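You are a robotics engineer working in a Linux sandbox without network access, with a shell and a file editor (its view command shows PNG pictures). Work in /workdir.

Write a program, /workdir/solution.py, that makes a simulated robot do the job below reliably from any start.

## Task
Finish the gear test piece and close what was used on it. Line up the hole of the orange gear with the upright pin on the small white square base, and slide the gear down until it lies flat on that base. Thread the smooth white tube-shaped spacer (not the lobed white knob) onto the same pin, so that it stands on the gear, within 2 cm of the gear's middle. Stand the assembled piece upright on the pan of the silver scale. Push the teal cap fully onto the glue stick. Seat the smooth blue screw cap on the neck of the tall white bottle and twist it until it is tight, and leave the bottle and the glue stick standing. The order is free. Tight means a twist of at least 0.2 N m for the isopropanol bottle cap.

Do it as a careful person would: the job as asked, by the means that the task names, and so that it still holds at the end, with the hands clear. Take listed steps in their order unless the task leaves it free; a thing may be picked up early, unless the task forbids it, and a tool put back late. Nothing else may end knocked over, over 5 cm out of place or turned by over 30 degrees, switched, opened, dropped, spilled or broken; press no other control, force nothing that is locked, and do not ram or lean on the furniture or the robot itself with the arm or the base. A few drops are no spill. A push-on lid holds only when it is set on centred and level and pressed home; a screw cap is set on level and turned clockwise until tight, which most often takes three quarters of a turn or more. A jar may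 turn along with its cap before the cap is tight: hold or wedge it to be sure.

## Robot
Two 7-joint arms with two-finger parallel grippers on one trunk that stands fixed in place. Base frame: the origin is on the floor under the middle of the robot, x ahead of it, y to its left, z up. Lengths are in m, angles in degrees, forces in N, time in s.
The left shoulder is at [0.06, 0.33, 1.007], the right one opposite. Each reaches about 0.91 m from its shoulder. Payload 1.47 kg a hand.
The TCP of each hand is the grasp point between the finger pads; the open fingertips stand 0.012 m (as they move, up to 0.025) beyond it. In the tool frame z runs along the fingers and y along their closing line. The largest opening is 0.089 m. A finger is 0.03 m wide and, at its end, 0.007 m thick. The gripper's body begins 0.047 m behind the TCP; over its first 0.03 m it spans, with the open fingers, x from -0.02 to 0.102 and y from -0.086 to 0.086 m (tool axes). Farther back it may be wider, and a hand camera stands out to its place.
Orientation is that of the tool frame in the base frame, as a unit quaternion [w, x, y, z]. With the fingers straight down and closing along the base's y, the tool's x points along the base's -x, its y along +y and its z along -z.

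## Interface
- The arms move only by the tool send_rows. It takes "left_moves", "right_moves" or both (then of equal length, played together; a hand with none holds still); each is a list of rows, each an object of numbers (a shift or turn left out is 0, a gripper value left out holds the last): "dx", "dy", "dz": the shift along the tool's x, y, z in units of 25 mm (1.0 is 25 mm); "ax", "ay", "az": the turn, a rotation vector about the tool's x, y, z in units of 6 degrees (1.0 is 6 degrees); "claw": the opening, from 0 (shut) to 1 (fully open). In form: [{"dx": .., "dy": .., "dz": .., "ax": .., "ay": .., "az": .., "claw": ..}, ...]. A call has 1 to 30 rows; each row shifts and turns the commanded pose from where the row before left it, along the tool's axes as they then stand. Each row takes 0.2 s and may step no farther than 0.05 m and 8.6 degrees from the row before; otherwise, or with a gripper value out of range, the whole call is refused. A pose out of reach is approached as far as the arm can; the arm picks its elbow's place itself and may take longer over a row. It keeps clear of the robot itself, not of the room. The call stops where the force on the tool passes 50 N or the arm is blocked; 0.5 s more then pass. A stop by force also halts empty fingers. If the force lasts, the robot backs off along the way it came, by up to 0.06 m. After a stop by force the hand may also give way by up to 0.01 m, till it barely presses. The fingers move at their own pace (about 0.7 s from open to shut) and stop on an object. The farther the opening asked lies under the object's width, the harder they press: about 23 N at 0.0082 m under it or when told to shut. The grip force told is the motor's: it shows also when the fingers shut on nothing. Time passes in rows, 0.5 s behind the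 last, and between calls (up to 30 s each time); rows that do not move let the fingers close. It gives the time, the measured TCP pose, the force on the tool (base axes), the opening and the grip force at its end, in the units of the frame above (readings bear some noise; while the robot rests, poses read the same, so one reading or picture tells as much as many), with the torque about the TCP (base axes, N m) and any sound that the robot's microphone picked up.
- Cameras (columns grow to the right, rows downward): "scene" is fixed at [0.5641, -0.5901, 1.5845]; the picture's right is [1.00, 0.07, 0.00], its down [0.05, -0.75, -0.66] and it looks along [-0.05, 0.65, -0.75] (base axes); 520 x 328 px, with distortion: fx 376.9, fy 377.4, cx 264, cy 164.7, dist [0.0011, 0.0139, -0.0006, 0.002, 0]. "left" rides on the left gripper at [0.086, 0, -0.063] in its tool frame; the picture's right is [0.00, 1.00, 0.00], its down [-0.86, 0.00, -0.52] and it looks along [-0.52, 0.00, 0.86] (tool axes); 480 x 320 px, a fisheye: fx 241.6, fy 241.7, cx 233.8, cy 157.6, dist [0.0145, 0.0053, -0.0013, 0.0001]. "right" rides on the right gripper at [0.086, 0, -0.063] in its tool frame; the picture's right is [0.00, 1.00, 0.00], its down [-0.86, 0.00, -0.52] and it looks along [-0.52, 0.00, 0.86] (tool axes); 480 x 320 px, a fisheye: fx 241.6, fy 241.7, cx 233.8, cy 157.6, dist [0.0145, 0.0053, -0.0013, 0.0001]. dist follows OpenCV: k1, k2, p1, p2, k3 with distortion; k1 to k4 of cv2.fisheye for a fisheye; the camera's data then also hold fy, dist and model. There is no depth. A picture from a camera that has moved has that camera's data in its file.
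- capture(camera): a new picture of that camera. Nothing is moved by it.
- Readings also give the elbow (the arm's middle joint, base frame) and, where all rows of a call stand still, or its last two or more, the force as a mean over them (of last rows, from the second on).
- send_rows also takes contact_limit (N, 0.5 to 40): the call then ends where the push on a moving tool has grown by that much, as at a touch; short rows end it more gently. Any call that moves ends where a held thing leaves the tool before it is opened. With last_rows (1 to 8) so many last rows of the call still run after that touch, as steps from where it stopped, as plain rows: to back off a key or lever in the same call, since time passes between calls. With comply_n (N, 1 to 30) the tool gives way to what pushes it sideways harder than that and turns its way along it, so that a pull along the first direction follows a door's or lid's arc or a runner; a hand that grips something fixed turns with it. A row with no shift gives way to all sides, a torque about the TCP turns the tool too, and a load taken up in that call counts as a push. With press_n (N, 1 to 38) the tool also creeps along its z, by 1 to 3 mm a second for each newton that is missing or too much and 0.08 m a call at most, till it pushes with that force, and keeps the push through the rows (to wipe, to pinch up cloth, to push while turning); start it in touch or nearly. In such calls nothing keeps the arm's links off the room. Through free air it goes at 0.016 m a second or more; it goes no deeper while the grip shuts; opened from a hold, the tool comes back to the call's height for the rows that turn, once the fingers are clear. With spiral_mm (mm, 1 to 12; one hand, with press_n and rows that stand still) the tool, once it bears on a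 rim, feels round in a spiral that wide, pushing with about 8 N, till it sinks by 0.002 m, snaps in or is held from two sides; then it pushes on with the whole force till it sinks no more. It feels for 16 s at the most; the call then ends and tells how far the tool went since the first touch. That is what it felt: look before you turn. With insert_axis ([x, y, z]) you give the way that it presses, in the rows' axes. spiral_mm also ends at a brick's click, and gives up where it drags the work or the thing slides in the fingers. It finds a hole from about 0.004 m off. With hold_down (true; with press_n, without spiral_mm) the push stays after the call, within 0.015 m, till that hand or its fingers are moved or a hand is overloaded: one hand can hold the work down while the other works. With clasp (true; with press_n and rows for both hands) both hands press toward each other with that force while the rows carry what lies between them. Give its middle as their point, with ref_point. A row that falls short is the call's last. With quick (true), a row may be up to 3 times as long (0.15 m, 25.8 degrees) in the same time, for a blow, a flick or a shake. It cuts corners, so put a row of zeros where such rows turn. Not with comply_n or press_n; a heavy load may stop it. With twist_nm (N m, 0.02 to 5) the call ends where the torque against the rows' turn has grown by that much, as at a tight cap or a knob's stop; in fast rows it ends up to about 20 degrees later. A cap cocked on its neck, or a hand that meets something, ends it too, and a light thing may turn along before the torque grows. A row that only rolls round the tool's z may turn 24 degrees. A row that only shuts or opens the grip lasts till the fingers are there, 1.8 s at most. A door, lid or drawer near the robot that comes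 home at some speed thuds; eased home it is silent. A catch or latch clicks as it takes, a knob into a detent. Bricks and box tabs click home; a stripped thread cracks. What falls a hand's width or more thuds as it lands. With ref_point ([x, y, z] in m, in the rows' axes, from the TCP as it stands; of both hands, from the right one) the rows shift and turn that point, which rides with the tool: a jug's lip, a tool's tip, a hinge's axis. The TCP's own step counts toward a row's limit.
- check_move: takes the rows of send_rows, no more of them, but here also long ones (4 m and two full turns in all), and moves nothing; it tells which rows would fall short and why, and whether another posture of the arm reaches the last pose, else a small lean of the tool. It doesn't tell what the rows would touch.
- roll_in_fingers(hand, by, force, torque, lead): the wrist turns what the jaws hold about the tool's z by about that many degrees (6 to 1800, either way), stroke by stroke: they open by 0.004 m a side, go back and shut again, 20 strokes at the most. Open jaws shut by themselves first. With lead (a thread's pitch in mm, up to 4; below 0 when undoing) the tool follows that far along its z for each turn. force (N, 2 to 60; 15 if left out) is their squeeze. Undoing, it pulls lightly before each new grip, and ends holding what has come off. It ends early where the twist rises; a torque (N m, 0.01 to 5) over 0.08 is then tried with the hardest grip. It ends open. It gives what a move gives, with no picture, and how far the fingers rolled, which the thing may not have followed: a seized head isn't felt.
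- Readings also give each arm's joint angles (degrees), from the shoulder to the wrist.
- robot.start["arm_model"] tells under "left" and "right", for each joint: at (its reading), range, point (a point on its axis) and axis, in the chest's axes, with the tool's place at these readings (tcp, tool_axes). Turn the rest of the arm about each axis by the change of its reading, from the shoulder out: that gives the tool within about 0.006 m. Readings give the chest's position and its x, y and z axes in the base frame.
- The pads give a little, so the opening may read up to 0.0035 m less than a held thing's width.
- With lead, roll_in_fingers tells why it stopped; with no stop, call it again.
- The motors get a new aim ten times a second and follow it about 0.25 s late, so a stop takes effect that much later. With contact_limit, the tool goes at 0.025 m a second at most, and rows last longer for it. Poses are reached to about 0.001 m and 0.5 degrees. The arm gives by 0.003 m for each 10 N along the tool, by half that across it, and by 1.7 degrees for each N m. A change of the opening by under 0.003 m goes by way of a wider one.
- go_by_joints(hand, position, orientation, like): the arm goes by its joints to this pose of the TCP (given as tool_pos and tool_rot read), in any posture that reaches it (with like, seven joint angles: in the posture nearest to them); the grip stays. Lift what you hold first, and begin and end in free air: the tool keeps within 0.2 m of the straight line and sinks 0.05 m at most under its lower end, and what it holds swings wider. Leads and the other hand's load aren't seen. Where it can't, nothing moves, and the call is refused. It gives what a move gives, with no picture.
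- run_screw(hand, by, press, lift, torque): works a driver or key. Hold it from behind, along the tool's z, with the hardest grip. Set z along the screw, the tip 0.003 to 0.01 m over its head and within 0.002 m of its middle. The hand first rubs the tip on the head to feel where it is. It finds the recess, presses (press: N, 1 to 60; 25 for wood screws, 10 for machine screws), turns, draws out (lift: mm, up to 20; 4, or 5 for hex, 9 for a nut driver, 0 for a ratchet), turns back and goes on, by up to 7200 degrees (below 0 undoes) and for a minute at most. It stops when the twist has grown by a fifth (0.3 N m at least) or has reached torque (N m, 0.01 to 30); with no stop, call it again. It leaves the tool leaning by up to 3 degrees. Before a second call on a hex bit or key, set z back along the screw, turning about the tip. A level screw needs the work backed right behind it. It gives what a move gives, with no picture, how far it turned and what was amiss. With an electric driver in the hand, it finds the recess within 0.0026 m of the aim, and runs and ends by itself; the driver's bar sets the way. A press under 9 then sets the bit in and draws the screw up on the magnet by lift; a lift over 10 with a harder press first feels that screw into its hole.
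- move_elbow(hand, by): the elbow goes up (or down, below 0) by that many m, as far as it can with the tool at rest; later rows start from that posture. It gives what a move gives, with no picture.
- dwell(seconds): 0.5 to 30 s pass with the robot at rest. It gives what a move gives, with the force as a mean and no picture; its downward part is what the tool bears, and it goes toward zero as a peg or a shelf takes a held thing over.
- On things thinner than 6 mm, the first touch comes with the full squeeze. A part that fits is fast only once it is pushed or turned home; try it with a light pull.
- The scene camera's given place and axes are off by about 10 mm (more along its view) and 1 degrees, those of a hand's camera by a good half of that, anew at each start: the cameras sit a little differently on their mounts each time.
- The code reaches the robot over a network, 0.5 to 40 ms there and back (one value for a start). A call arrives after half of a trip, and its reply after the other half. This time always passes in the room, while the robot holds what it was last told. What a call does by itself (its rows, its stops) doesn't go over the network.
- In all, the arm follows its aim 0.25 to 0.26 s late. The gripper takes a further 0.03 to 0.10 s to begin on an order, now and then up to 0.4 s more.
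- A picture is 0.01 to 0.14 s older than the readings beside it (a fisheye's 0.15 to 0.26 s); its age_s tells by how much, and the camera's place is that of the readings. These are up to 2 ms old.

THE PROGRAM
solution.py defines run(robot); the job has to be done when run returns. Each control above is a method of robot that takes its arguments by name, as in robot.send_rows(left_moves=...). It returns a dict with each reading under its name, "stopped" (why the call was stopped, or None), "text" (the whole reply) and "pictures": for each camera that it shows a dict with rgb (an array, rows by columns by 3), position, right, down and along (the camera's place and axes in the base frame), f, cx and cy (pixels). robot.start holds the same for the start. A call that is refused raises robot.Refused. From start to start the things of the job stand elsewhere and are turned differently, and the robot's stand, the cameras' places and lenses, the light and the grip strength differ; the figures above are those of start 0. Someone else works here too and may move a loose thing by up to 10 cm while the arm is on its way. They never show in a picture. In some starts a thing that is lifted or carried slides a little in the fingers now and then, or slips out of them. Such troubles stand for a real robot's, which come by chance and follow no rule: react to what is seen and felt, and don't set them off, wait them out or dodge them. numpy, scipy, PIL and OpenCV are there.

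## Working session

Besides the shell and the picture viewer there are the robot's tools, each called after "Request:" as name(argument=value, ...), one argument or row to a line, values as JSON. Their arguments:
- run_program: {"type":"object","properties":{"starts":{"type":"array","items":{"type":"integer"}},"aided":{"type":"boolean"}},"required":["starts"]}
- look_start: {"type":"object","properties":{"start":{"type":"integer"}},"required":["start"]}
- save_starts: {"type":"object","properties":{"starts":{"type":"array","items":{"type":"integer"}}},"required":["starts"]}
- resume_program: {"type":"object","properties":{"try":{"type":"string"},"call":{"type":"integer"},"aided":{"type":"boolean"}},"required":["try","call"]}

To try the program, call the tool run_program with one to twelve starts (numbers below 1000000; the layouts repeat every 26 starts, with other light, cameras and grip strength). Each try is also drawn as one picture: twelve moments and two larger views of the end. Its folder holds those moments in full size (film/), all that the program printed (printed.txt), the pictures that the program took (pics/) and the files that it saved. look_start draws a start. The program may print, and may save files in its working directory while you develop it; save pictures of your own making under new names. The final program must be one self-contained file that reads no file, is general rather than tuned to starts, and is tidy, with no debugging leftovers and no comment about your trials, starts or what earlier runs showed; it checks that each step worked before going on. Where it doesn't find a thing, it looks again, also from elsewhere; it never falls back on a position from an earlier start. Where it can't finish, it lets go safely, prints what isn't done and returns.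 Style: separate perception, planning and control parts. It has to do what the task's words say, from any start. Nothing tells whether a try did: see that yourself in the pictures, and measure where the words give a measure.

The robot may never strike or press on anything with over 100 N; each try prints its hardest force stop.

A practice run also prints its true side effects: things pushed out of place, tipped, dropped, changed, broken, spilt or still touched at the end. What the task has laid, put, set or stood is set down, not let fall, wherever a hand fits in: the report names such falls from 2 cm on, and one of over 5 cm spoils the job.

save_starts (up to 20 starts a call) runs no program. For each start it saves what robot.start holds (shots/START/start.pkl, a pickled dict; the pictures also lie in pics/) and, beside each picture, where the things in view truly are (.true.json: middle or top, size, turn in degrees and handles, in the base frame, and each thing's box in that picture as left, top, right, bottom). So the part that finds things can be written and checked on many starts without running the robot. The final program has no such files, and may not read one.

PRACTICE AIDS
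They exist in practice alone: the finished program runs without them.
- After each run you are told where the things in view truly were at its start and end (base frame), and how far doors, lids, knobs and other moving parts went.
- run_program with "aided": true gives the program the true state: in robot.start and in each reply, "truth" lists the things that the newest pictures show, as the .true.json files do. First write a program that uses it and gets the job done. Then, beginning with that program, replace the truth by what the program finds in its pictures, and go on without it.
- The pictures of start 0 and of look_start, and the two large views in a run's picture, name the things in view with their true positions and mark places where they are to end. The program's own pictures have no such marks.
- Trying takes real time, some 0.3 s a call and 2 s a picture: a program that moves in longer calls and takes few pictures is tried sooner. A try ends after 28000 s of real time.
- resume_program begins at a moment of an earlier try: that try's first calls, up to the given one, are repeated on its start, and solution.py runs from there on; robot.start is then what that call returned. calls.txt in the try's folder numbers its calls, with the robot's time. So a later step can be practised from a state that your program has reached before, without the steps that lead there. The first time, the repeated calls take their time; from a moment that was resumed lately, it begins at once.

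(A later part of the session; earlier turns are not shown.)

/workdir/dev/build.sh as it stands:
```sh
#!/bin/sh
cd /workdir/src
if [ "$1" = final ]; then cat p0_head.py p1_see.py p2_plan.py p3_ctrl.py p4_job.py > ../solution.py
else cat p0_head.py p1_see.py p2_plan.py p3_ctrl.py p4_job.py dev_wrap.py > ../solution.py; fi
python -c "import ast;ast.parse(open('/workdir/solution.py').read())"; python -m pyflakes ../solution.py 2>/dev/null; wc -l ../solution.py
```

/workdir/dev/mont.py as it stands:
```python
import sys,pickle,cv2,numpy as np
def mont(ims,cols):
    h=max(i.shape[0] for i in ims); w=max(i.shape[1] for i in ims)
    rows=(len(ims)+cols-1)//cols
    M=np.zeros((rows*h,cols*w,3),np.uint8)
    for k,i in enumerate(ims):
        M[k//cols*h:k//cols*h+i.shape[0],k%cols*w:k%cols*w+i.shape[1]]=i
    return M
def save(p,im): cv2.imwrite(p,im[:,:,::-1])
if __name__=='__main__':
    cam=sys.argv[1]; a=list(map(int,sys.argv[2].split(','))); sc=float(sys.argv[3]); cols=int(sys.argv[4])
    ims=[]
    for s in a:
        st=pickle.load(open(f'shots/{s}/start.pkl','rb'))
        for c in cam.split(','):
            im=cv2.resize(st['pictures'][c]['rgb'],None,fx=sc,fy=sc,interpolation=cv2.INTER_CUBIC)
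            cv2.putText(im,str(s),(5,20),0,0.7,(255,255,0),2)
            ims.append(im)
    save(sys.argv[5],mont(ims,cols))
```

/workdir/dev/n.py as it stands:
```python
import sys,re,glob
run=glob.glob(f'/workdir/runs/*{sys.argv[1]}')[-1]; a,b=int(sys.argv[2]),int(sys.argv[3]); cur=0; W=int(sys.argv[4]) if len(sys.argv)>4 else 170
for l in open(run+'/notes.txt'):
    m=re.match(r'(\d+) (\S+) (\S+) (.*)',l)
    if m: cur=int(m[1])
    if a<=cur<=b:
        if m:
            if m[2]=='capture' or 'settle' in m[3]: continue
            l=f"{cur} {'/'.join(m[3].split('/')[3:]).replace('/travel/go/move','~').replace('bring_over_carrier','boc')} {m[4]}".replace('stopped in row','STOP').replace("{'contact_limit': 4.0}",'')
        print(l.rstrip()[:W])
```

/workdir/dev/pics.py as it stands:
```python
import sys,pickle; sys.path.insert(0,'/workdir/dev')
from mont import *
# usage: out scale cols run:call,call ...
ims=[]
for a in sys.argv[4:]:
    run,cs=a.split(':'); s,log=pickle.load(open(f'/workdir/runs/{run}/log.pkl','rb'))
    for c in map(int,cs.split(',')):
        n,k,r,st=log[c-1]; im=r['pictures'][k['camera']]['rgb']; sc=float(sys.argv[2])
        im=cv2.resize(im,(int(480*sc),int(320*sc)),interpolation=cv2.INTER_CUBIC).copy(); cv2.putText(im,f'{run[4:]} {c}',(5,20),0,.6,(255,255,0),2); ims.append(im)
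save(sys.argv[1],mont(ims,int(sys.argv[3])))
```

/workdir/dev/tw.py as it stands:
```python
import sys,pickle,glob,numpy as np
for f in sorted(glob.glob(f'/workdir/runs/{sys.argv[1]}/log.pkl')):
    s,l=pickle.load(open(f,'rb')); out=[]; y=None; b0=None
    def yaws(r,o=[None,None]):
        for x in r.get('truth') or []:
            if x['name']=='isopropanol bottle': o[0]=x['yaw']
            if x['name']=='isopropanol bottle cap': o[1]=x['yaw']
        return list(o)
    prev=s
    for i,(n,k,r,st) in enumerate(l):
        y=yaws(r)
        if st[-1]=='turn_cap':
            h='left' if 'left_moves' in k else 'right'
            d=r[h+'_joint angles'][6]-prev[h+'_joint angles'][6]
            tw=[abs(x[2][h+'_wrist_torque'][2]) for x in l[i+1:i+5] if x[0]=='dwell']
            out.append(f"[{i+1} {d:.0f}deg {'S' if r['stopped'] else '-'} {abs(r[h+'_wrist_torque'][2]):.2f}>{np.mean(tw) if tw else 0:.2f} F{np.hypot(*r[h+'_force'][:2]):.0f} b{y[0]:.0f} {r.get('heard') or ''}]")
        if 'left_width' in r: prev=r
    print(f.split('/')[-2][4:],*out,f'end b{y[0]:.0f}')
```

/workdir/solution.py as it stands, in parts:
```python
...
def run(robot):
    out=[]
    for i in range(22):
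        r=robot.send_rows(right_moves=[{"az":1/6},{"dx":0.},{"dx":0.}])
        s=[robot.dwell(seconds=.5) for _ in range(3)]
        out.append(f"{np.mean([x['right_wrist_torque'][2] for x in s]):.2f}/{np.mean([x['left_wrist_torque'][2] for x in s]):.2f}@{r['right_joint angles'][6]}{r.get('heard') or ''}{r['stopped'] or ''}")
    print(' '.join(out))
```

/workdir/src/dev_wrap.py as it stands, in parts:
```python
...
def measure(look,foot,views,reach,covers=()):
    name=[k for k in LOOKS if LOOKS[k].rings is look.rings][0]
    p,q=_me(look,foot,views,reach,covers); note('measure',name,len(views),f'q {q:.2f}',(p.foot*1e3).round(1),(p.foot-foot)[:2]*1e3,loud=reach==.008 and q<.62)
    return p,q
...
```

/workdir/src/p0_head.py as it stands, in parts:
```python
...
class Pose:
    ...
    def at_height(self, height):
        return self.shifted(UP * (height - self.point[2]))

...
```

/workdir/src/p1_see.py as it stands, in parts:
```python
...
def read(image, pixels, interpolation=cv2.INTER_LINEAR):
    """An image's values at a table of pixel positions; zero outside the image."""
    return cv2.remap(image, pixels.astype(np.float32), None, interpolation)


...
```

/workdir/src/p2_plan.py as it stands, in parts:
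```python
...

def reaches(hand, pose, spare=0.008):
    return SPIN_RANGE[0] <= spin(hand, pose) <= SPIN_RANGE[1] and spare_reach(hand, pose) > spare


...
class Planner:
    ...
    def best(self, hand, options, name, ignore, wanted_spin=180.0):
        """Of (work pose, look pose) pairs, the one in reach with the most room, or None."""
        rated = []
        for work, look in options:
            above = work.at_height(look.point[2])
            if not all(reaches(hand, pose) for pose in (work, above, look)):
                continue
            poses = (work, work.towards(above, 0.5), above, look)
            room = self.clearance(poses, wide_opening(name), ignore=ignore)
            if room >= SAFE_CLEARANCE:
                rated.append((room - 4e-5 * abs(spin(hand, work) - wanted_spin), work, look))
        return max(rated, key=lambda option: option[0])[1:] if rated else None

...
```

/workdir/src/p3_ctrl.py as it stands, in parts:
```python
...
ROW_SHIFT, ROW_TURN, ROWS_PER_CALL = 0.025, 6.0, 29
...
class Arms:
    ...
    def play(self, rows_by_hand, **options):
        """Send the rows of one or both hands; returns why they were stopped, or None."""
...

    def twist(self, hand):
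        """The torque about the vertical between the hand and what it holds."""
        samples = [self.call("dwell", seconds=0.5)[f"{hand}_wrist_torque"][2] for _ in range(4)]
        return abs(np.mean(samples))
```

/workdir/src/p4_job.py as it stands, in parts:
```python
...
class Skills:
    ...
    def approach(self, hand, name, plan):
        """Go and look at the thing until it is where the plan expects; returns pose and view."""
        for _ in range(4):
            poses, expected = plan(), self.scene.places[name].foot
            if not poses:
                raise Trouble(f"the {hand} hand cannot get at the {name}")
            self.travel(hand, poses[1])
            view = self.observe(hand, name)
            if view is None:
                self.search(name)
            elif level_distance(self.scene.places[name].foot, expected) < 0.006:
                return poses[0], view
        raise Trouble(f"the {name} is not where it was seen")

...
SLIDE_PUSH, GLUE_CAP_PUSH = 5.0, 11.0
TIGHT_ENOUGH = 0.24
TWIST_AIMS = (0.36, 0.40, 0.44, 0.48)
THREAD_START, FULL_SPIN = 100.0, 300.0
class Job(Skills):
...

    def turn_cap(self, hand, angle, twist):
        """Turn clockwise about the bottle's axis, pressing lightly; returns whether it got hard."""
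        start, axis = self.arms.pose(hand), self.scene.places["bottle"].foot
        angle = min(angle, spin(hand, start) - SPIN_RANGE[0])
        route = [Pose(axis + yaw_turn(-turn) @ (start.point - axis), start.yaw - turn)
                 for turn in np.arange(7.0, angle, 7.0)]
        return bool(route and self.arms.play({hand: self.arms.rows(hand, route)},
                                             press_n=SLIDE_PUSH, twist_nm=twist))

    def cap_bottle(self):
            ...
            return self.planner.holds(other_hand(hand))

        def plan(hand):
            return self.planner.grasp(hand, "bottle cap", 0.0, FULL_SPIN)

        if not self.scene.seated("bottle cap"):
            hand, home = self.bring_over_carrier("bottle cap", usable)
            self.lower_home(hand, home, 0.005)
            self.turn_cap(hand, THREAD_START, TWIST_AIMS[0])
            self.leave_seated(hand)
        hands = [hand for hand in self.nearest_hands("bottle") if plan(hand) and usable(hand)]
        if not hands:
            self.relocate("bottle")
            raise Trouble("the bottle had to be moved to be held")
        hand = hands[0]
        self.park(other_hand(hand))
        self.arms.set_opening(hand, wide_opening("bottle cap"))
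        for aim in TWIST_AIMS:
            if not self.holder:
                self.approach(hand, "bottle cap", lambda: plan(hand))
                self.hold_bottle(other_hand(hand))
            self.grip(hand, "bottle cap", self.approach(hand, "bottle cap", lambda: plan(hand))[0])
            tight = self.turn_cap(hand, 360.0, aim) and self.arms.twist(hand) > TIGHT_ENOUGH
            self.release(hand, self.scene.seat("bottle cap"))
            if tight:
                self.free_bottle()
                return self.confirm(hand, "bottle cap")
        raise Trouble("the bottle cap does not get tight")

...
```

```bash
cd /workdir/src && python - <<'E'
def sub(f,a,b,n=1):
    s=open(f).read(); assert s.count(a)>=1,(f,a); open(f,'w').write(s.replace(a,b)) 
f='p4_job.py'
sub(f,'TIGHT_ENOUGH = 0.24\nTWIST_AIMS = (0.36, 0.40, 0.44, 0.48)','TIGHT_TWIST = 0.3')
sub(f,'def turn_cap(self, hand, angle, twist):','def turn_cap(self, hand, angle):')
sub(f,'twist_nm=twist))\n','''twist_nm=TIGHT_TWIST))

    def bears_twist(self, hand):
        """Wind on a little at a time; returns whether the cap holds well over the twist asked."""
        for _ in range(8):
            self.arms.wind(hand, 0.5)
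            if self.arms.twist(hand) > TIGHT_TWIST:
                return True
        return False
''')
sub(f,'self.turn_cap(hand, THREAD_START, TWIST_AIMS[0])','self.turn_cap(hand, THREAD_START)')
sub(f,'for aim in TWIST_AIMS:','for _ in range(4):')
sub(f,'tight = self.turn_cap(hand, 360.0, aim) and self.arms.twist(hand) > TIGHT_ENOUGH','tight = self.turn_cap(hand, 360.0) and self.bears_twist(hand)')
sub('p3_ctrl.py','''    def twist(self, hand):''','''    def wind(self, hand, angle):
        """Roll the tool clockwise about its fingers."""
        self.play({hand: [{"az": angle / ROW_TURN}]})

    def twist(self, hand):''')
sub('p3_ctrl.py','for _ in range(4)]\n        return abs','for _ in range(3)]\n        return abs')
sub('p2_plan.py','''        rated = []
        for work, look in options:
            above = work.at_height(look.point[2])
            if not all(reaches(hand, pose) for pose in (work, above, look)):''','''        rated, spare = [], 0.004 if self.scene.carried else 0.008
        for work, look in options:
            above = work.at_height(look.point[2])
            if not all(reaches(hand, pose, spare) for pose in (work, above, look)):''')
sub('p2_plan.py','def reaches(hand, pose, spare=0.008):','def reaches(hand, pose, spare):')
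sub('dev_wrap.py','loud=reach==.008 and q<.62','loud=reach==.008 and q<.5')
sub('../dev/tw.py',"""            tw=[abs(x[2][h+'_wrist_torque'][2]) for x in l[i+1:i+5] if x[0]=='dwell']
""","""            j=i+1
            while j<len(l) and 'bears_twist' in l[j][3]: j+=1
            tw=[abs(x[2][h+'_wrist_torque'][2]) for x in l[max(j-3,i+1):j] if x[0]=='dwell']
""")
sub('../dev/tw.py',">{np.mean(tw) if tw else 0:.2f} ",">{np.mean(tw) if tw else 0:.2f}x{(j-i-1)//4} ")
E
cd .. && dev/build.sh
```

```text
1640 ../solution.py
```

Request:
run_program(
  starts=[137,138,139,200,201,202,203,204,205,206,207,208],
  aided=true,
)

```text
start 137: the program ran to its end; ended at 370 s after 273 calls; force stops 0; side effects: none; picture: runs/020_start137/film.png
truly, at the start (base frame, m): printed gear middle [0.497, 0.416, 0.768], turned 60.0 degrees; test axle foot top [0.503, 0.179, 0.767], turned 168.0 degrees; printed spacer middle [0.601, 0.244, 0.772], turned -96.0 degrees; printed test axle middle [0.503, 0.179, 0.782], turned 168.0 degrees; kitchen scale pan top [0.808, -0.05, 0.778], turned -90.0 degrees; glue stick middle [0.416, 0.241, 0.803], turned 43.0 degrees; isopropanol bottle middle [0.519, -0.059, 0.851], turned 49.0 degrees; glue stick cap middle [0.5, 0.33, 0.774], turned -90.0 degrees; isopropanol bottle cap middle [0.55, -0.15, 0.768], turned -90.0 degrees
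truly, at the end (base frame, m): printed gear middle [0.789, -0.05, 0.794], turned 19.0 degrees; test axle foot top [0.79, -0.05, 0.785], turned 110.0 degrees; printed spacer middle [0.79, -0.05, 0.814], turned -146.0 degrees; printed test axle middle [0.79, -0.05, 0.8], turned 110.0 degrees; kitchen scale pan top [0.808, -0.05, 0.778], turned -90.0 degrees; glue stick middle [0.417, 0.24, 0.803], turned 43.0 degrees; isopropanol bottle middle [0.524, -0.058, 0.851], turned 35.0 degrees; glue stick cap middle [0.417, 0.24, 0.842], turned -100.0 degrees
truly, parts that move: kitchen scale tare button slides from 0 (shut) to 2 (open) mm: -0 at the start, -0 to -0 on the way, -0 at the end

start 138: the program ran to its end; ended at 329 s after 240 calls; force stops 0; side effects: none; picture: runs/020_start138/film.png
truly, at the start (base frame, m): printed gear middle [0.368, 0.149, 0.768], turned -73.0 degrees; test axle foot top [0.491, 0.086, 0.767], turned -77.0 degrees; printed spacer middle [0.594, -0.053, 0.772], turned 18.0 degrees; printed test axle middle [0.491, 0.086, 0.782], turned -77.0 degrees; kitchen scale pan top [0.758, -0.1, 0.778], turned -90.0 degrees; glue stick middle [0.516, 0.366, 0.803], turned 64.0 degrees; isopropanol bottle middle [0.397, -0.188, 0.851], turned -21.0 degrees; isopropanol bottle cap middle [0.5, -0.2, 0.768], turned -90.0 degrees; glue stick cap middle [0.45, 0.28, 0.774], turned -90.0 degrees; kitchen scale tare button middle [0.654, -0.155, 0.779], slid to -0.0 (shut 0.0, open 0.002); sponge middle [0.65, 0.19, 0.776]; printed knob middle [0.66, -0.23, 0.772], turned 12.0 degrees
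truly, at the end (base frame, m): printed gear middle [0.74, -0.099, 0.794], turned -65.0 degrees; test axle foot top [0.74, -0.099, 0.785], turned -70.0 degrees; printed spacer middle [0.74, -0.099, 0.814], turned 65.0 degrees; printed test axle middle [0.74, -0.099, 0.8], turned -70.0 degrees; kitchen scale pan top [0.758, -0.1, 0.778], turned -90.0 degrees; glue stick middle [0.517, 0.366, 0.803], turned 64.0 degrees; isopropanol bottle middle [0.4, -0.189, 0.851], turned -35.0 degrees; glue stick cap middle [0.517, 0.366, 0.842], turned -90.0 degrees; isopropanol bottle cap middle [0.4, -0.189, 0.939], turned -118.0 degrees
truly, parts that move: kitchen scale tare button slides from 0 (shut) to 2 (open) mm: -0 at the start, -0 to -0 on the way, -0 at the end
80 in hand spacer later [ 2.08  0.07 -1.48] true [ 0.06 -0.24  0.89]

start 139: the program ran to its end; ended at 372 s after 276 calls; force stops 0; side effects: none; picture: runs/020_start139/film.png
truly, at the start (base frame, m): printed gear middle [0.476, 0.055, 0.768], turned 52.0 degrees; test axle foot top [0.577, -0.087, 0.767], turned -180.0 degrees; printed spacer middle [0.444, -0.098, 0.772], turned 84.0 degrees; printed test axle middle [0.577, -0.087, 0.782], turned -180.0 degrees; kitchen scale pan top [0.758, -0.1, 0.778], turned -90.0 degrees; glue stick middle [0.356, 0.316, 0.803], turned 117.0 degrees; isopropanol bottle middle [0.421, -0.222, 0.851], turned 130.0 degrees; isopropanol bottle cap middle [0.5, -0.2, 0.768], turned -90.0 degrees; glue stick cap middle [0.45, 0.28, 0.774], turned -90.0 degrees
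truly, at the end (base frame, m): printed gear middle [0.741, -0.099, 0.794], turned 107.0 degrees; test axle foot top [0.741, -0.1, 0.785], turned -160.0 degrees; printed spacer middle [0.741, -0.101, 0.814], turned 155.0 degrees; printed test axle middle [0.741, -0.1, 0.8], turned -160.0 degrees; kitchen scale pan top [0.758, -0.1, 0.778], turned -90.0 degrees; glue stick middle [0.357, 0.316, 0.803], turned 117.0 degrees; isopropanol bottle middle [0.422, -0.221, 0.851], turned 121.0 degrees; glue stick cap middle [0.357, 0.316, 0.842], turned -71.0 degrees; isopropanol bottle cap middle [0.422, -0.221, 0.939], turned 137.0 degrees
truly, parts that move: kitchen scale tare button slides from 0 (shut) to 2 (open) mm: -0 at the start, -0 to -0 on the way, -0 at the end

start 200: the program ran to its end; ended at 376 s after 285 calls; force stops 0; side effects: none; picture: runs/020_start200/film.png
truly, at the start (base frame, m): printed gear middle [0.616, -0.031, 0.768], turned -146.0 degrees; test axle foot top [0.632, -0.164, 0.767], turned -176.0 degrees; printed spacer middle [0.459, 0.153, 0.772], turned -39.0 degrees; printed test axle middle [0.632, -0.164, 0.782], turned -176.0 degrees; kitchen scale pan top [0.808, -0.15, 0.778], turned -90.0 degrees; glue stick middle [0.611, 0.316, 0.803], turned 26.0 degrees; isopropanol bottle middle [0.447, -0.075, 0.851], turned 45.0 degrees; glue stick cap middle [0.5, 0.23, 0.774], turned -90.0 degrees; sponge middle [0.7, 0.14, 0.776]; usb stick middle [0.675, 0.29, 0.764], turned -70.0 degrees; isopropanol bottle cap middle [0.55, -0.25, 0.768], turned -90.0 degrees
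truly, at the end (base frame, m): printed gear middle [0.791, -0.151, 0.794], turned 141.0 degrees; test axle foot top [0.79, -0.151, 0.785], turned -170.0 degrees; printed spacer middle [0.79, -0.151, 0.814], turned -83.0 degrees; printed test axle middle [0.79, -0.151, 0.8], turned -170.0 degrees; kitchen scale pan top [0.808, -0.15, 0.778], turned -90.0 degrees; glue stick middle [0.612, 0.315, 0.803], turned 26.0 degrees; isopropanol bottle middle [0.453, -0.076, 0.851], turned 35.0 degrees
truly, parts that move: kitchen scale tare button slides from 0 (shut) to 2 (open) mm: -0 at the start, -0 to -0 on the way, -0 at the end
40 measure gear 1 q 0.01 [609.7 -23.2 759.3] [-6.24  7.96]
46 Trouble: the right hand cannot get at the gear
114 in hand spacer later [-1.92  0.1   1.35] true [ 0.5   0.13 -0.71]
184 in hand glue cap later [ 0.59  0.07 -1.8 ] true [-0.42  0.92 -2.47]

start 201: the program ran to its end; ended at 351 s after 266 calls; force stops 0; side effects: none; picture: runs/020_start201/film.png
truly, at the start (base frame, m): printed gear middle [0.369, 0.283, 0.768], turned -134.0 degrees; test axle foot top [0.555, 0.054, 0.767], turned -22.0 degrees; printed spacer middle [0.513, -0.033, 0.772], turned 158.0 degrees; printed test axle middle [0.555, 0.054, 0.782], turned -22.0 degrees; kitchen scale pan top [0.758, -0.1, 0.778], turned -90.0 degrees; glue stick middle [0.55, 0.294, 0.803], turned -168.0 degrees; isopropanol bottle middle [0.476, -0.342, 0.851], turned 68.0 degrees; glue stick cap middle [0.45, 0.28, 0.774], turned -90.0 degrees; isopropanol bottle cap middle [0.5, -0.2, 0.768], turned -90.0 degrees; sponge middle [0.65, 0.19, 0.776]
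truly, at the end (base frame, m): printed gear middle [0.739, -0.101, 0.794], turned 168.0 degrees; test axle foot top [0.74, -0.101, 0.785], turned -70.0 degrees; printed spacer middle [0.74, -0.101, 0.814], turned 100.0 degrees; printed test axle middle [0.74, -0.101, 0.8], turned -70.0 degrees; kitchen scale pan top [0.758, -0.1, 0.778], turned -90.0 degrees; glue stick middle [0.551, 0.294, 0.803], turned -168.0 degrees; isopropanol bottle middle [0.476, -0.342, 0.851], turned 51.0 degrees; isopropanol bottle cap middle [0.476, -0.342, 0.939], turned -21.0 degrees; glue stick cap middle [0.551, 0.294, 0.842], turned -60.0 degrees
truly, parts that move: kitchen scale tare button slides from 0 (shut) to 2 (open) mm: -0 at the start, -0 to -0 on the way, -0 at the end
173 in hand bottle cap later [-0.44  0.15 -2.17] true [ 0.88  0.4  -3.57]

start 202: the program ran to its end; ended at 377 s after 279 calls; force stops 0; side effects: none; picture: runs/020_start202/film.png
truly, at the start (base frame, m): printed gear middle [0.325, 0.109, 0.768], turned -71.0 degrees; test axle foot top [0.483, 0.3, 0.767], turned -4.0 degrees; printed spacer middle [0.462, 0.167, 0.772], turned 102.0 degrees; printed test axle middle [0.483, 0.3, 0.782], turned -4.0 degrees; kitchen scale pan top [0.708, -0.1, 0.778], turned -90.0 degrees; glue stick middle [0.478, 0.474, 0.803], turned -96.0 degrees; isopropanol bottle middle [0.523, -0.168, 0.851], turned 81.0 degrees; glue stick cap middle [0.4, 0.28, 0.774], turned -90.0 degrees; sponge middle [0.6, 0.19, 0.776]; usb stick middle [0.575, 0.34, 0.764], turned -70.0 degrees; isopropanol bottle cap middle [0.45, -0.2, 0.768], turned -90.0 degrees; peeled brim middle [0.685, 0.235, 0.76], turned -162.0 degrees; kitchen scale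 tare button middle [0.604, -0.155, 0.779], slid to -0.0 (shut 0.0, open 0.002)
truly, at the end (base frame, m): printed gear middle [0.69, -0.103, 0.794], turned -59.0 degrees; test axle foot top [0.69, -0.102, 0.785], turned -30.0 degrees; printed spacer middle [0.689, -0.101, 0.814], turned 47.0 degrees; printed test axle middle [0.69, -0.102, 0.8], turned -30.0 degrees; kitchen scale pan top [0.708, -0.1, 0.778], turned -90.0 degrees; glue stick middle [0.479, 0.473, 0.803], turned -96.0 degrees; isopropanol bottle middle [0.528, -0.169, 0.851], turned 49.0 degrees; glue stick cap middle [0.479, 0.473, 0.842], turned -60.0 degrees; sanding block middle [0.585, 0.52, 0.775], turned -95.0 degrees
truly, parts that move: kitchen scale tare button slides from 0 (shut) to 2 (open) mm: -0 at the start, -0 to -0 on the way, -0 at the end
40 measure gear 1 q 0.03 [322.4 101.1 760.4] [-1.82 -8.51]
199 in hand bottle cap later [ 0.53 -0.02  3.87] true [1.53 0.52 4.98]

start 203: the program ran to its end; ended at 367 s after 266 calls; force stops 0; side effects: none; picture: runs/020_start203/film.png
truly, at the start (base frame, m): printed gear middle [0.484, 0.293, 0.768], turned 81.0 degrees; test axle foot top [0.599, 0.287, 0.767], turned 14.0 degrees; printed spacer middle [0.621, 0.157, 0.772], turned -154.0 degrees; printed test axle middle [0.599, 0.287, 0.782], turned 14.0 degrees; kitchen scale pan top [0.808, -0.15, 0.778], turned -90.0 degrees; glue stick middle [0.626, 0.061, 0.803], turned 91.0 degrees; isopropanol bottle middle [0.584, -0.364, 0.851], turned 103.0 degrees; glue stick cap middle [0.5, 0.23, 0.774], turned -90.0 degrees; isopropanol bottle cap middle [0.55, -0.25, 0.768], turned -90.0 degrees
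truly, at the end (base frame, m): printed gear middle [0.789, -0.15, 0.794], turned 93.0 degrees; test axle foot top [0.789, -0.15, 0.785], turned 10.0 degrees; printed spacer middle [0.789, -0.15, 0.814], turned 173.0 degrees; printed test axle middle [0.789, -0.15, 0.8], turned 10.0 degrees; kitchen scale pan top [0.808, -0.15, 0.778], turned -90.0 degrees; glue stick middle [0.627, 0.06, 0.803], turned 91.0 degrees; isopropanol bottle middle [0.585, -0.365, 0.851], turned 91.0 degrees; isopropanol bottle cap middle [0.585, -0.365, 0.939], turned 25.0 degrees
truly, parts that move: kitchen scale tare button slides from 0 (shut) to 2 (open) mm: -0 at the start, -0 to -0 on the way, -0 at the end; filament dryer key slides from 0 (shut) to 3 (open) mm: -0 at the start, -0 to -0 on the way, -0 at the end
40 measure gear 1 q 0.01 [474.3 293.1 760.2] [-8.79  0.8 ]

start 204: the program ran to its end; ended at 427 s after 307 calls; force stops 0; side effects: none; picture: runs/020_start204/film.png
truly, at the start (base frame, m): printed gear middle [0.452, 0.188, 0.768], turned 68.0 degrees; test axle foot top [0.54, 0.051, 0.767], turned 125.0 degrees; printed spacer middle [0.459, 0.003, 0.772], turned 67.0 degrees; printed test axle middle [0.54, 0.051, 0.782], turned 125.0 degrees; kitchen scale pan top [0.708, -0.1, 0.778], turned -90.0 degrees; glue stick middle [0.339, 0.339, 0.803], turned 121.0 degrees; isopropanol bottle middle [0.372, 0.028, 0.851], turned -45.0 degrees; glue stick cap middle [0.4, 0.28, 0.774], turned -90.0 degrees; isopropanol bottle cap middle [0.45, -0.2, 0.768], turned -90.0 degrees
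truly, at the end (base frame, m): printed gear middle [0.689, -0.099, 0.794], turned -58.0 degrees; test axle foot top [0.689, -0.099, 0.785], turned 20.0 degrees; printed spacer middle [0.688, -0.099, 0.814], turned 101.0 degrees; printed test axle middle [0.689, -0.099, 0.8], turned 20.0 degrees; kitchen scale pan top [0.708, -0.1, 0.778], turned -90.0 degrees; glue stick middle [0.341, 0.338, 0.803], turned 121.0 degrees; isopropanol bottle middle [0.373, 0.029, 0.851], turned -69.0 degrees; glue stick cap middle [0.341, 0.338, 0.842], turned -50.0 degrees; sanding block middle [0.585, 0.52, 0.775], turned -95.0 degrees
truly, parts that move: kitchen scale tare button slides from 0 (shut) to 2 (open) mm: -0 at the start, -0 to -0 on the way, -0 at the end
107 in hand spacer later [ 3.09 -1.25 -2.85] true [-0.   -0.12  0.48]
142 Trouble: the spacer does not go onto the axle

start 205: the program ran to its end; ended at 396 s after 277 calls; force stops 0; side effects: none; picture: runs/020_start205/film.png
truly, at the start (base frame, m): printed gear middle [0.45, 0.057, 0.768], turned 75.0 degrees; test axle foot top [0.556, -0.045, 0.767], turned 68.0 degrees; printed spacer middle [0.406, 0.191, 0.772], turned 102.0 degrees; printed test axle middle [0.556, -0.045, 0.782], turned 68.0 degrees; kitchen scale pan top [0.758, -0.1, 0.778], turned -90.0 degrees; glue stick middle [0.552, 0.18, 0.803], turned 54.0 degrees; isopropanol bottle middle [0.587, -0.303, 0.851], turned 85.0 degrees; glue stick cap middle [0.45, 0.28, 0.774], turned -90.0 degrees; isopropanol bottle cap middle [0.5, -0.2, 0.768], turned -90.0 degrees
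truly, at the end (base frame, m): printed gear middle [0.74, -0.1, 0.794], turned 120.0 degrees; test axle foot top [0.74, -0.1, 0.785], turned 110.0 degrees; printed spacer middle [0.741, -0.1, 0.814], turned 156.0 degrees; printed test axle middle [0.74, -0.1, 0.8], turned 110.0 degrees; kitchen scale pan top [0.758, -0.1, 0.778], turned -90.0 degrees; glue stick middle [0.553, 0.178, 0.803], turned 55.0 degrees; isopropanol bottle middle [0.589, -0.305, 0.851], turned 76.0 degrees; isopropanol bottle cap middle [0.589, -0.305, 0.939], turned -14.0 degrees
truly, parts that move: kitchen scale tare button slides from 0 (shut) to 2 (open) mm: -0 at the start, -0 to -0 on the way, -0 at the end; filament dryer key slides from 0 (shut) to 3 (open) mm: -0 at the start, -0 to -0 on the way, -0 at the end
84 Trouble: the move was stopped: stopped in row 21 (left hand): the held thing left the tool; the commanded pose
100 measure spacer 1 q 0.02 [492.6  43.4 759.3] [ 7.65 -2.26]
100 Trouble: the spacer is not where it should be

start 206: the program ran to its end; ended at 623 s after 435 calls; force stops 0; side effects: none; picture: runs/020_start206/film.png
truly, at the start (base frame, m): printed gear middle [0.415, 0.16, 0.768], turned -82.0 degrees; test axle foot top [0.576, 0.025, 0.767], turned 32.0 degrees; printed spacer middle [0.478, 0.14, 0.772], turned -41.0 degrees; printed test axle middle [0.576, 0.025, 0.782], turned 32.0 degrees; kitchen scale pan top [0.758, -0.15, 0.778], turned -90.0 degrees; glue stick middle [0.527, 0.128, 0.803], turned -164.0 degrees; isopropanol bottle middle [0.48, -0.064, 0.851], turned -7.0 degrees; isopropanol bottle cap middle [0.5, -0.25, 0.768], turned -90.0 degrees; glue stick cap middle [0.45, 0.23, 0.774], turned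 -90.0 degrees
truly, at the end (base frame, m): printed gear middle [0.664, -0.038, 0.785], turned -140.0 degrees; test axle foot top [0.665, -0.042, 0.778], turned 84.0 degrees; printed spacer middle [0.664, -0.031, 0.805], turned 97.0 degrees; printed test axle middle [0.665, -0.037, 0.792], turned 84.0 degrees; kitchen scale pan top [0.758, -0.15, 0.778], turned -90.0 degrees; glue stick middle [0.528, 0.127, 0.803], turned -164.0 degrees; isopropanol bottle middle [0.481, -0.064, 0.851], turned -23.0 degrees
truly, parts that move: kitchen scale tare button slides from 0 (shut) to 2 (open) mm: -0 at the start, -0 to -0 on the way, -0 at the end; filament dryer key slides from 0 (shut) to 3 (open) mm: -0 at the start, -0 to -0 on the way, -0 at the end
76 in hand spacer later [-1.83  0.7   0.99] true [-0.22 -0.44  0.63]
114 Trouble: the move was stopped: stopped in row 13 (right hand): the held thing left the tool; the commanded pos
161 Trouble: the axle is nowhere to be seen
173 measure axle 1 q 0.15 [791.2  41.9 760.3] [8.56 8.14]
182 Trouble: the left hand cannot get at the axle
235 Trouble: the axle is nowhere to be seen
281 Trouble: the axle is nowhere to be seen
296 measure axle 1 q 0.19 [ 671.6 -102.   778.3] [-7.19  7.89]
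305 Trouble: the right hand cannot get at the axle
317 Trouble: no hand can get at the axle
317 Trouble: no hand can get at the axle
317 Not done: the test piece, assembled and on the scale
367 in hand bottle cap later [-0.03 -0.07 -3.08] true [ 0.37  0.22 -2.71]

start 207: the program ran to its end; ended at 508 s after 402 calls; force stops 0; side effects: none; picture: runs/020_start207/film.png
truly, at the start (base frame, m): printed gear middle [0.414, -0.057, 0.768], turned 134.0 degrees; test axle foot top [0.49, 0.09, 0.767], turned 7.0 degrees; printed spacer middle [0.508, -0.151, 0.772], turned -19.0 degrees; printed test axle middle [0.49, 0.09, 0.782], turned 7.0 degrees; kitchen scale pan top [0.708, -0.1, 0.778], turned -90.0 degrees; glue stick middle [0.323, 0.285, 0.803], turned 1.0 degrees; isopropanol bottle middle [0.365, -0.158, 0.851], turned 69.0 degrees; isopropanol bottle cap middle [0.45, -0.2, 0.768], turned -90.0 degrees; kitchen scale tare button middle [0.604, -0.155, 0.779], slid to -0.0 (shut 0.0, open 0.002); glue stick cap middle [0.4, 0.28, 0.774], turned -90.0 degrees; printed knob middle [0.61, -0.23, 0.772], turned 12.0 degrees
truly, at the end (base frame, m): printed gear middle [0.69, -0.101, 0.794], turned -99.0 degrees; test axle foot top [0.69, -0.101, 0.785], turned 20.0 degrees; printed spacer middle [0.691, -0.101, 0.814], turned 144.0 degrees; printed test axle middle [0.69, -0.101, 0.8], turned 20.0 degrees; kitchen scale pan top [0.708, -0.1, 0.778], turned -90.0 degrees; glue stick middle [0.323, 0.284, 0.803], turned 1.0 degrees; isopropanol bottle middle [0.368, -0.161, 0.851], turned 39.0 degrees; glue stick cap middle [0.323, 0.284, 0.842], turned -100.0 degrees; isopropanol bottle cap middle [0.368, -0.161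, 0.939], turned -44.0 degrees; sanding block middle [0.585, 0.52, 0.775], turned -95.0 degrees
truly, parts that move: kitchen scale tare button slides from 0 (shut) to 2 (open) mm: -0 at the start, -0 to -0 on the way, -0 at the end
244 Trouble: the bottle cap does not go onto the bottle
299 Trouble: the bottle cap does not go onto the bottle

start 208: the program ran to its end; ended at 335 s after 236 calls; force stops 0; side effects: none; picture: runs/020_start208/film.png
truly, at the start (base frame, m): printed gear middle [0.572, 0.132, 0.768], turned 91.0 degrees; test axle foot top [0.624, -0.076, 0.767], turned -74.0 degrees; printed spacer middle [0.447, 0.176, 0.772], turned 162.0 degrees; printed test axle middle [0.624, -0.076, 0.782], turned -74.0 degrees; kitchen scale pan top [0.808, -0.1, 0.778], turned -90.0 degrees; glue stick middle [0.413, 0.102, 0.803], turned 135.0 degrees; isopropanol bottle middle [0.587, -0.285, 0.851], turned 164.0 degrees; isopropanol bottle cap middle [0.55, -0.2, 0.768], turned -90.0 degrees; kitchen scale tare button middle [0.704, -0.155, 0.779], slid to -0.0 (shut 0.0, open 0.002); printed knob middle [0.71, -0.23, 0.772], turned 12.0 degrees; glue stick cap middle [0.5, 0.28, 0.774], turned -90.0 degrees
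truly, at the end (base frame, m): printed gear middle [0.789, -0.099, 0.794], turned 102.0 degrees; test axle foot top [0.789, -0.099, 0.785], turned -70.0 degrees; printed spacer middle [0.788, -0.099, 0.814], turned -124.0 degrees; printed test axle middle [0.789, -0.099, 0.8], turned -70.0 degrees; kitchen scale pan top [0.808, -0.1, 0.778], turned -90.0 degrees; glue stick middle [0.413, 0.101, 0.803], turned 135.0 degrees; isopropanol bottle middle [0.591, -0.287, 0.851], turned 154.0 degrees; isopropanol bottle cap middle [0.591, -0.287, 0.939], turned 16.0 degrees
truly, parts that move: kitchen scale tare button slides from 0 (shut) to 2 (open) mm: -0 at the start, -0 to -0 on the way, -0 at the end; filament dryer key slides from 0 (shut) to 3 (open) mm: -0 at the start, -0 to -0 on the way, -0 at the end
```

```bash
cd /workdir; python dev/n.py 020_start206 112 135 150; echo ------; python dev/n.py 020_start207 205 245 150; cd dev; grep -n "capture" ../runs/020_start206/notes.txt | awk -F'[: ]' '$2>114 && $2<128 {print $2}' | tr '\n' ' '; OMP_NUM_THREADS=1 python pics.py ../view/a.png 1.4 2 020_start206:$(grep "capture" ../runs/020_start206/notes.txt | awk '$1>114 && $1<126 {print $1}' | head -3 | tr '\n' ',')296
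```

```text
113 fetch/pick/grip/set_opening  | r t159.7 [0.5757, 0.0253, 0.7815] F[-0.3, 0.8, -1.1] Tz0.01 w0.06 j7 67.6
114 approach~  | r t162.7 [0.6678, -0.0729, 0.8352] F[1.2, -1.4, -0.4] Tz0.02 w0.0555 j7 25.1  STOP 13 (right hand): the held thing left the tool; the
   ! Trouble: the move was stopped: stopped in row 13 (right hand): the held thing left the tool; the commanded pose is now the measured one
115 note_lost_loads/release/set_opening  | r t163.7 [0.667, -0.0711, 0.835] F[-0.5, -0.3, -0.4] Tz-0.01 w0.0776 j7 25.4
116 note_lost_loads/release/rise  | r t164.8 [0.6669, -0.0716, 0.8609] F[-0.8, -0.5, -0.2] Tz0.02 w0.0776 j7 25.9
117 search_nearby~  | r t167.1 [0.6768, -0.0687, 0.9397] F[-0.7, 0.3, 0.1] Tz0.01 w0.0776 j7 -12.1
120 search_nearby~  | r t171.7 [0.6955, -0.115, 0.9395] F[-0.4, 0.2, -1.0] Tz0.01 w0.0776 j7 60.2
   # measure spacer 2 q 0.38 [647.9 -24.6 760.3] [ 2.89 -1.25]
   # measure spacer 2 q 0.32 [659.8 -20.8 783.3] [2.26 5.03]
   # measure spacer 2 q 0.37 [763.4  23.9 783.3] [-1.61 -0.32]
   # measure spacer 2 q 0.46 [782.3  33.9 783.3] [2.33 2.22]
   # measure spacer 2 q 0.15 [819.6 -96.1 778.3] [-0.84 -1.02]
   # measure spacer 2 q 0.13 [ 808.3 -108.2  801.3] [ 2.91 -0.67]
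123 search_nearby~  | r t178.4 [0.657, -0.0238, 0.9393] F[0.0, -0.1, 0.2] Tz0.01 w0.0776 j7 -83.3
   # measure spacer 3 q 0.29 [648.4 -24.4 760.3] [ 0.93 -1.12]
   # measure spacer 3 q 0.23 [669.3 -31.4 760.3] [4.27 6.93]
   # measure spacer 3 q 0.28 [659.1 -26.5 783.3] [-3.39  1.79]
   # measure spacer 3 q 0.13 [736.   88.5 783.3] [-1.46 -0.7 ]
   # measure spacer 3 q 0.16 [510.3 -26.1 783.3] [-2.21  2.22]
   # measure spacer 3 q 0.09 [819.5 -96.  778.3] [-0.9   1.58]
   # measure spacer 3 q 0.12 [ 808.3 -108.2  801.3] [0.43 4.32]
126 park~  | r t184.8 [0.3107, -0.5505, 1.1062] F[-0.1, 0.0, -0.6] Tz-0.01 w0.0776 j7 -13.5
127 tour/move  | l t189.3 [0.4604, 0.1794, 1.0711] F[-1.1, 0.3, -0.1] Tz0.02 w0.0712 j7 -118.9 | r t189.3 [0.4617, -0.1798, 1.0721] F[0.0, 0.3, -0.2] 
132 tour/move  | l t193.5 [0.4817, 0.3596, 1.0306] F[-1.1, 0.0, -0.9] Tz-0.01 w0.0712 j7 -92.4 | r t193.5 [0.4813, -0.3605, 1.0282] F[-0.1, -0.1, 0.1]
------
205 boc/go/move  | r t267.3 [0.3644, -0.1583, 0.978] F[-0.4, -0.2, 0.4] Tz0.02 w0.0333 j7 -0.7
   # in hand bottle cap later [ 0.07 -0.1  -0.18] true [-0.12 -0.6  -0.09]
213 lower_home/feel_towards  | r t274.2 [0.3645, -0.1593, 0.9698] F[-0.3, -0.3, -0.2] Tz-0.02 w0.0333 j7 -0.8  STOP 4 (right hand): the force on the t
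214 lower_home/go/move  | r t275.1 [0.3645, -0.1591, 0.9749] F[0.5, 0.1, -0.3] Tz-0.01 w0.0333 j7 -0.8
217 lower_home/feel_towards  | r t278.3 [0.3663, -0.1582, 0.9697] F[0.0, -0.6, -0.6] Tz-0.05 w0.0333 j7 -1.1  STOP 4 (right hand): the force on the to
218 lower_home/go/move  | r t279.2 [0.3662, -0.1598, 0.975] F[0.2, 0.4, 0.0] Tz-0.01 w0.0333 j7 -0.9
224 lower_home/feel_towards  | r t285.1 [0.3654, -0.1571, 0.9699] F[-0.3, -0.4, 0.7] Tz-0.02 w0.0333 j7 -0.7  STOP 4 (right hand): the force on the to
225 lower_home/go/move  | r t286.0 [0.3649, -0.1575, 0.9749] F[0.2, -0.4, -0.8] Tz0.04 w0.0333 j7 -1.1
231 lower_home/feel_towards  | r t291.9 [0.3643, -0.1589, 0.9696] F[-0.1, 0.2, -0.5] Tz-0.04 w0.0333 j7 -0.6  STOP 4 (right hand): the force on the to
232 lower_home/go/move  | r t292.8 [0.3638, -0.1593, 0.9766] F[-0.1, 0.7, -0.1] Tz0.05 w0.0333 j7 -0.6
235 lower_home/feel_towards  | r t296.0 [0.3641, -0.1605, 0.9699] F[0.2, 0.4, 0.6] Tz-0.03 w0.0333 j7 -1.2  STOP 4 (right hand): the force on the tool
236 lower_home/go/move  | r t296.9 [0.3652, -0.1594, 0.9751] F[0.9, -0.4, -0.1] Tz-0.02 w0.0333 j7 -0.6
237 lower_home/unload/put_aside~  | r t303.2 [0.5078, -0.121, 0.803] F[0.5, 0.4, -0.7] Tz-0.01 w0.0333 j7 -56.5
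238 lower_home/unload/put_aside/set_down/go/move  | r t304.4 [0.5091, -0.1194, 0.7992] F[0.0, -0.3, 0.7] Tz-0.03 w0.0333 j7 -56.1
239 lower_home/unload/put_aside/set_down/feel_towards  | r t306.2 [0.5109, -0.1192, 0.7868] F[-0.1, 0.3, 1.4] Tz-0.01 w0.0333 j7 -56.9  STOP 6 (right 
240 lower_home/unload/put_aside/set_down/release/set_opening  | r t307.1 [0.5108, -0.1193, 0.7868] F[0.6, 0.1, 0.2] Tz0.0 w0.052 j7 -56.9
241 lower_home/unload/put_aside/set_down/release/rise  | r t308.2 [0.5104, -0.1187, 0.81] F[0.2, -0.4, 0.3] Tz-0.01 w0.0524 j7 -56.4
242 lower_home/unload/put_aside/set_down/confirm  | r t309.3 [0.5021, -0.1567, 0.8332] F[0.5, 0.0, 0.4] Tz0.0 w0.0524 j7 -59.9
   # measure bottle cap 1 q 0.91 [ 512.1 -119.6  759.9] [ 0.11 -0.15]
   ! Trouble: the bottle cap does not go onto the bottle
245 boc/fetch/pick/set_opening  | r t311.2 [0.5022, -0.1565, 0.8331] F[0.4, -0.1, -0.2] Tz-0.02 w0.0524 j7 -59.9
119 122 125 
```

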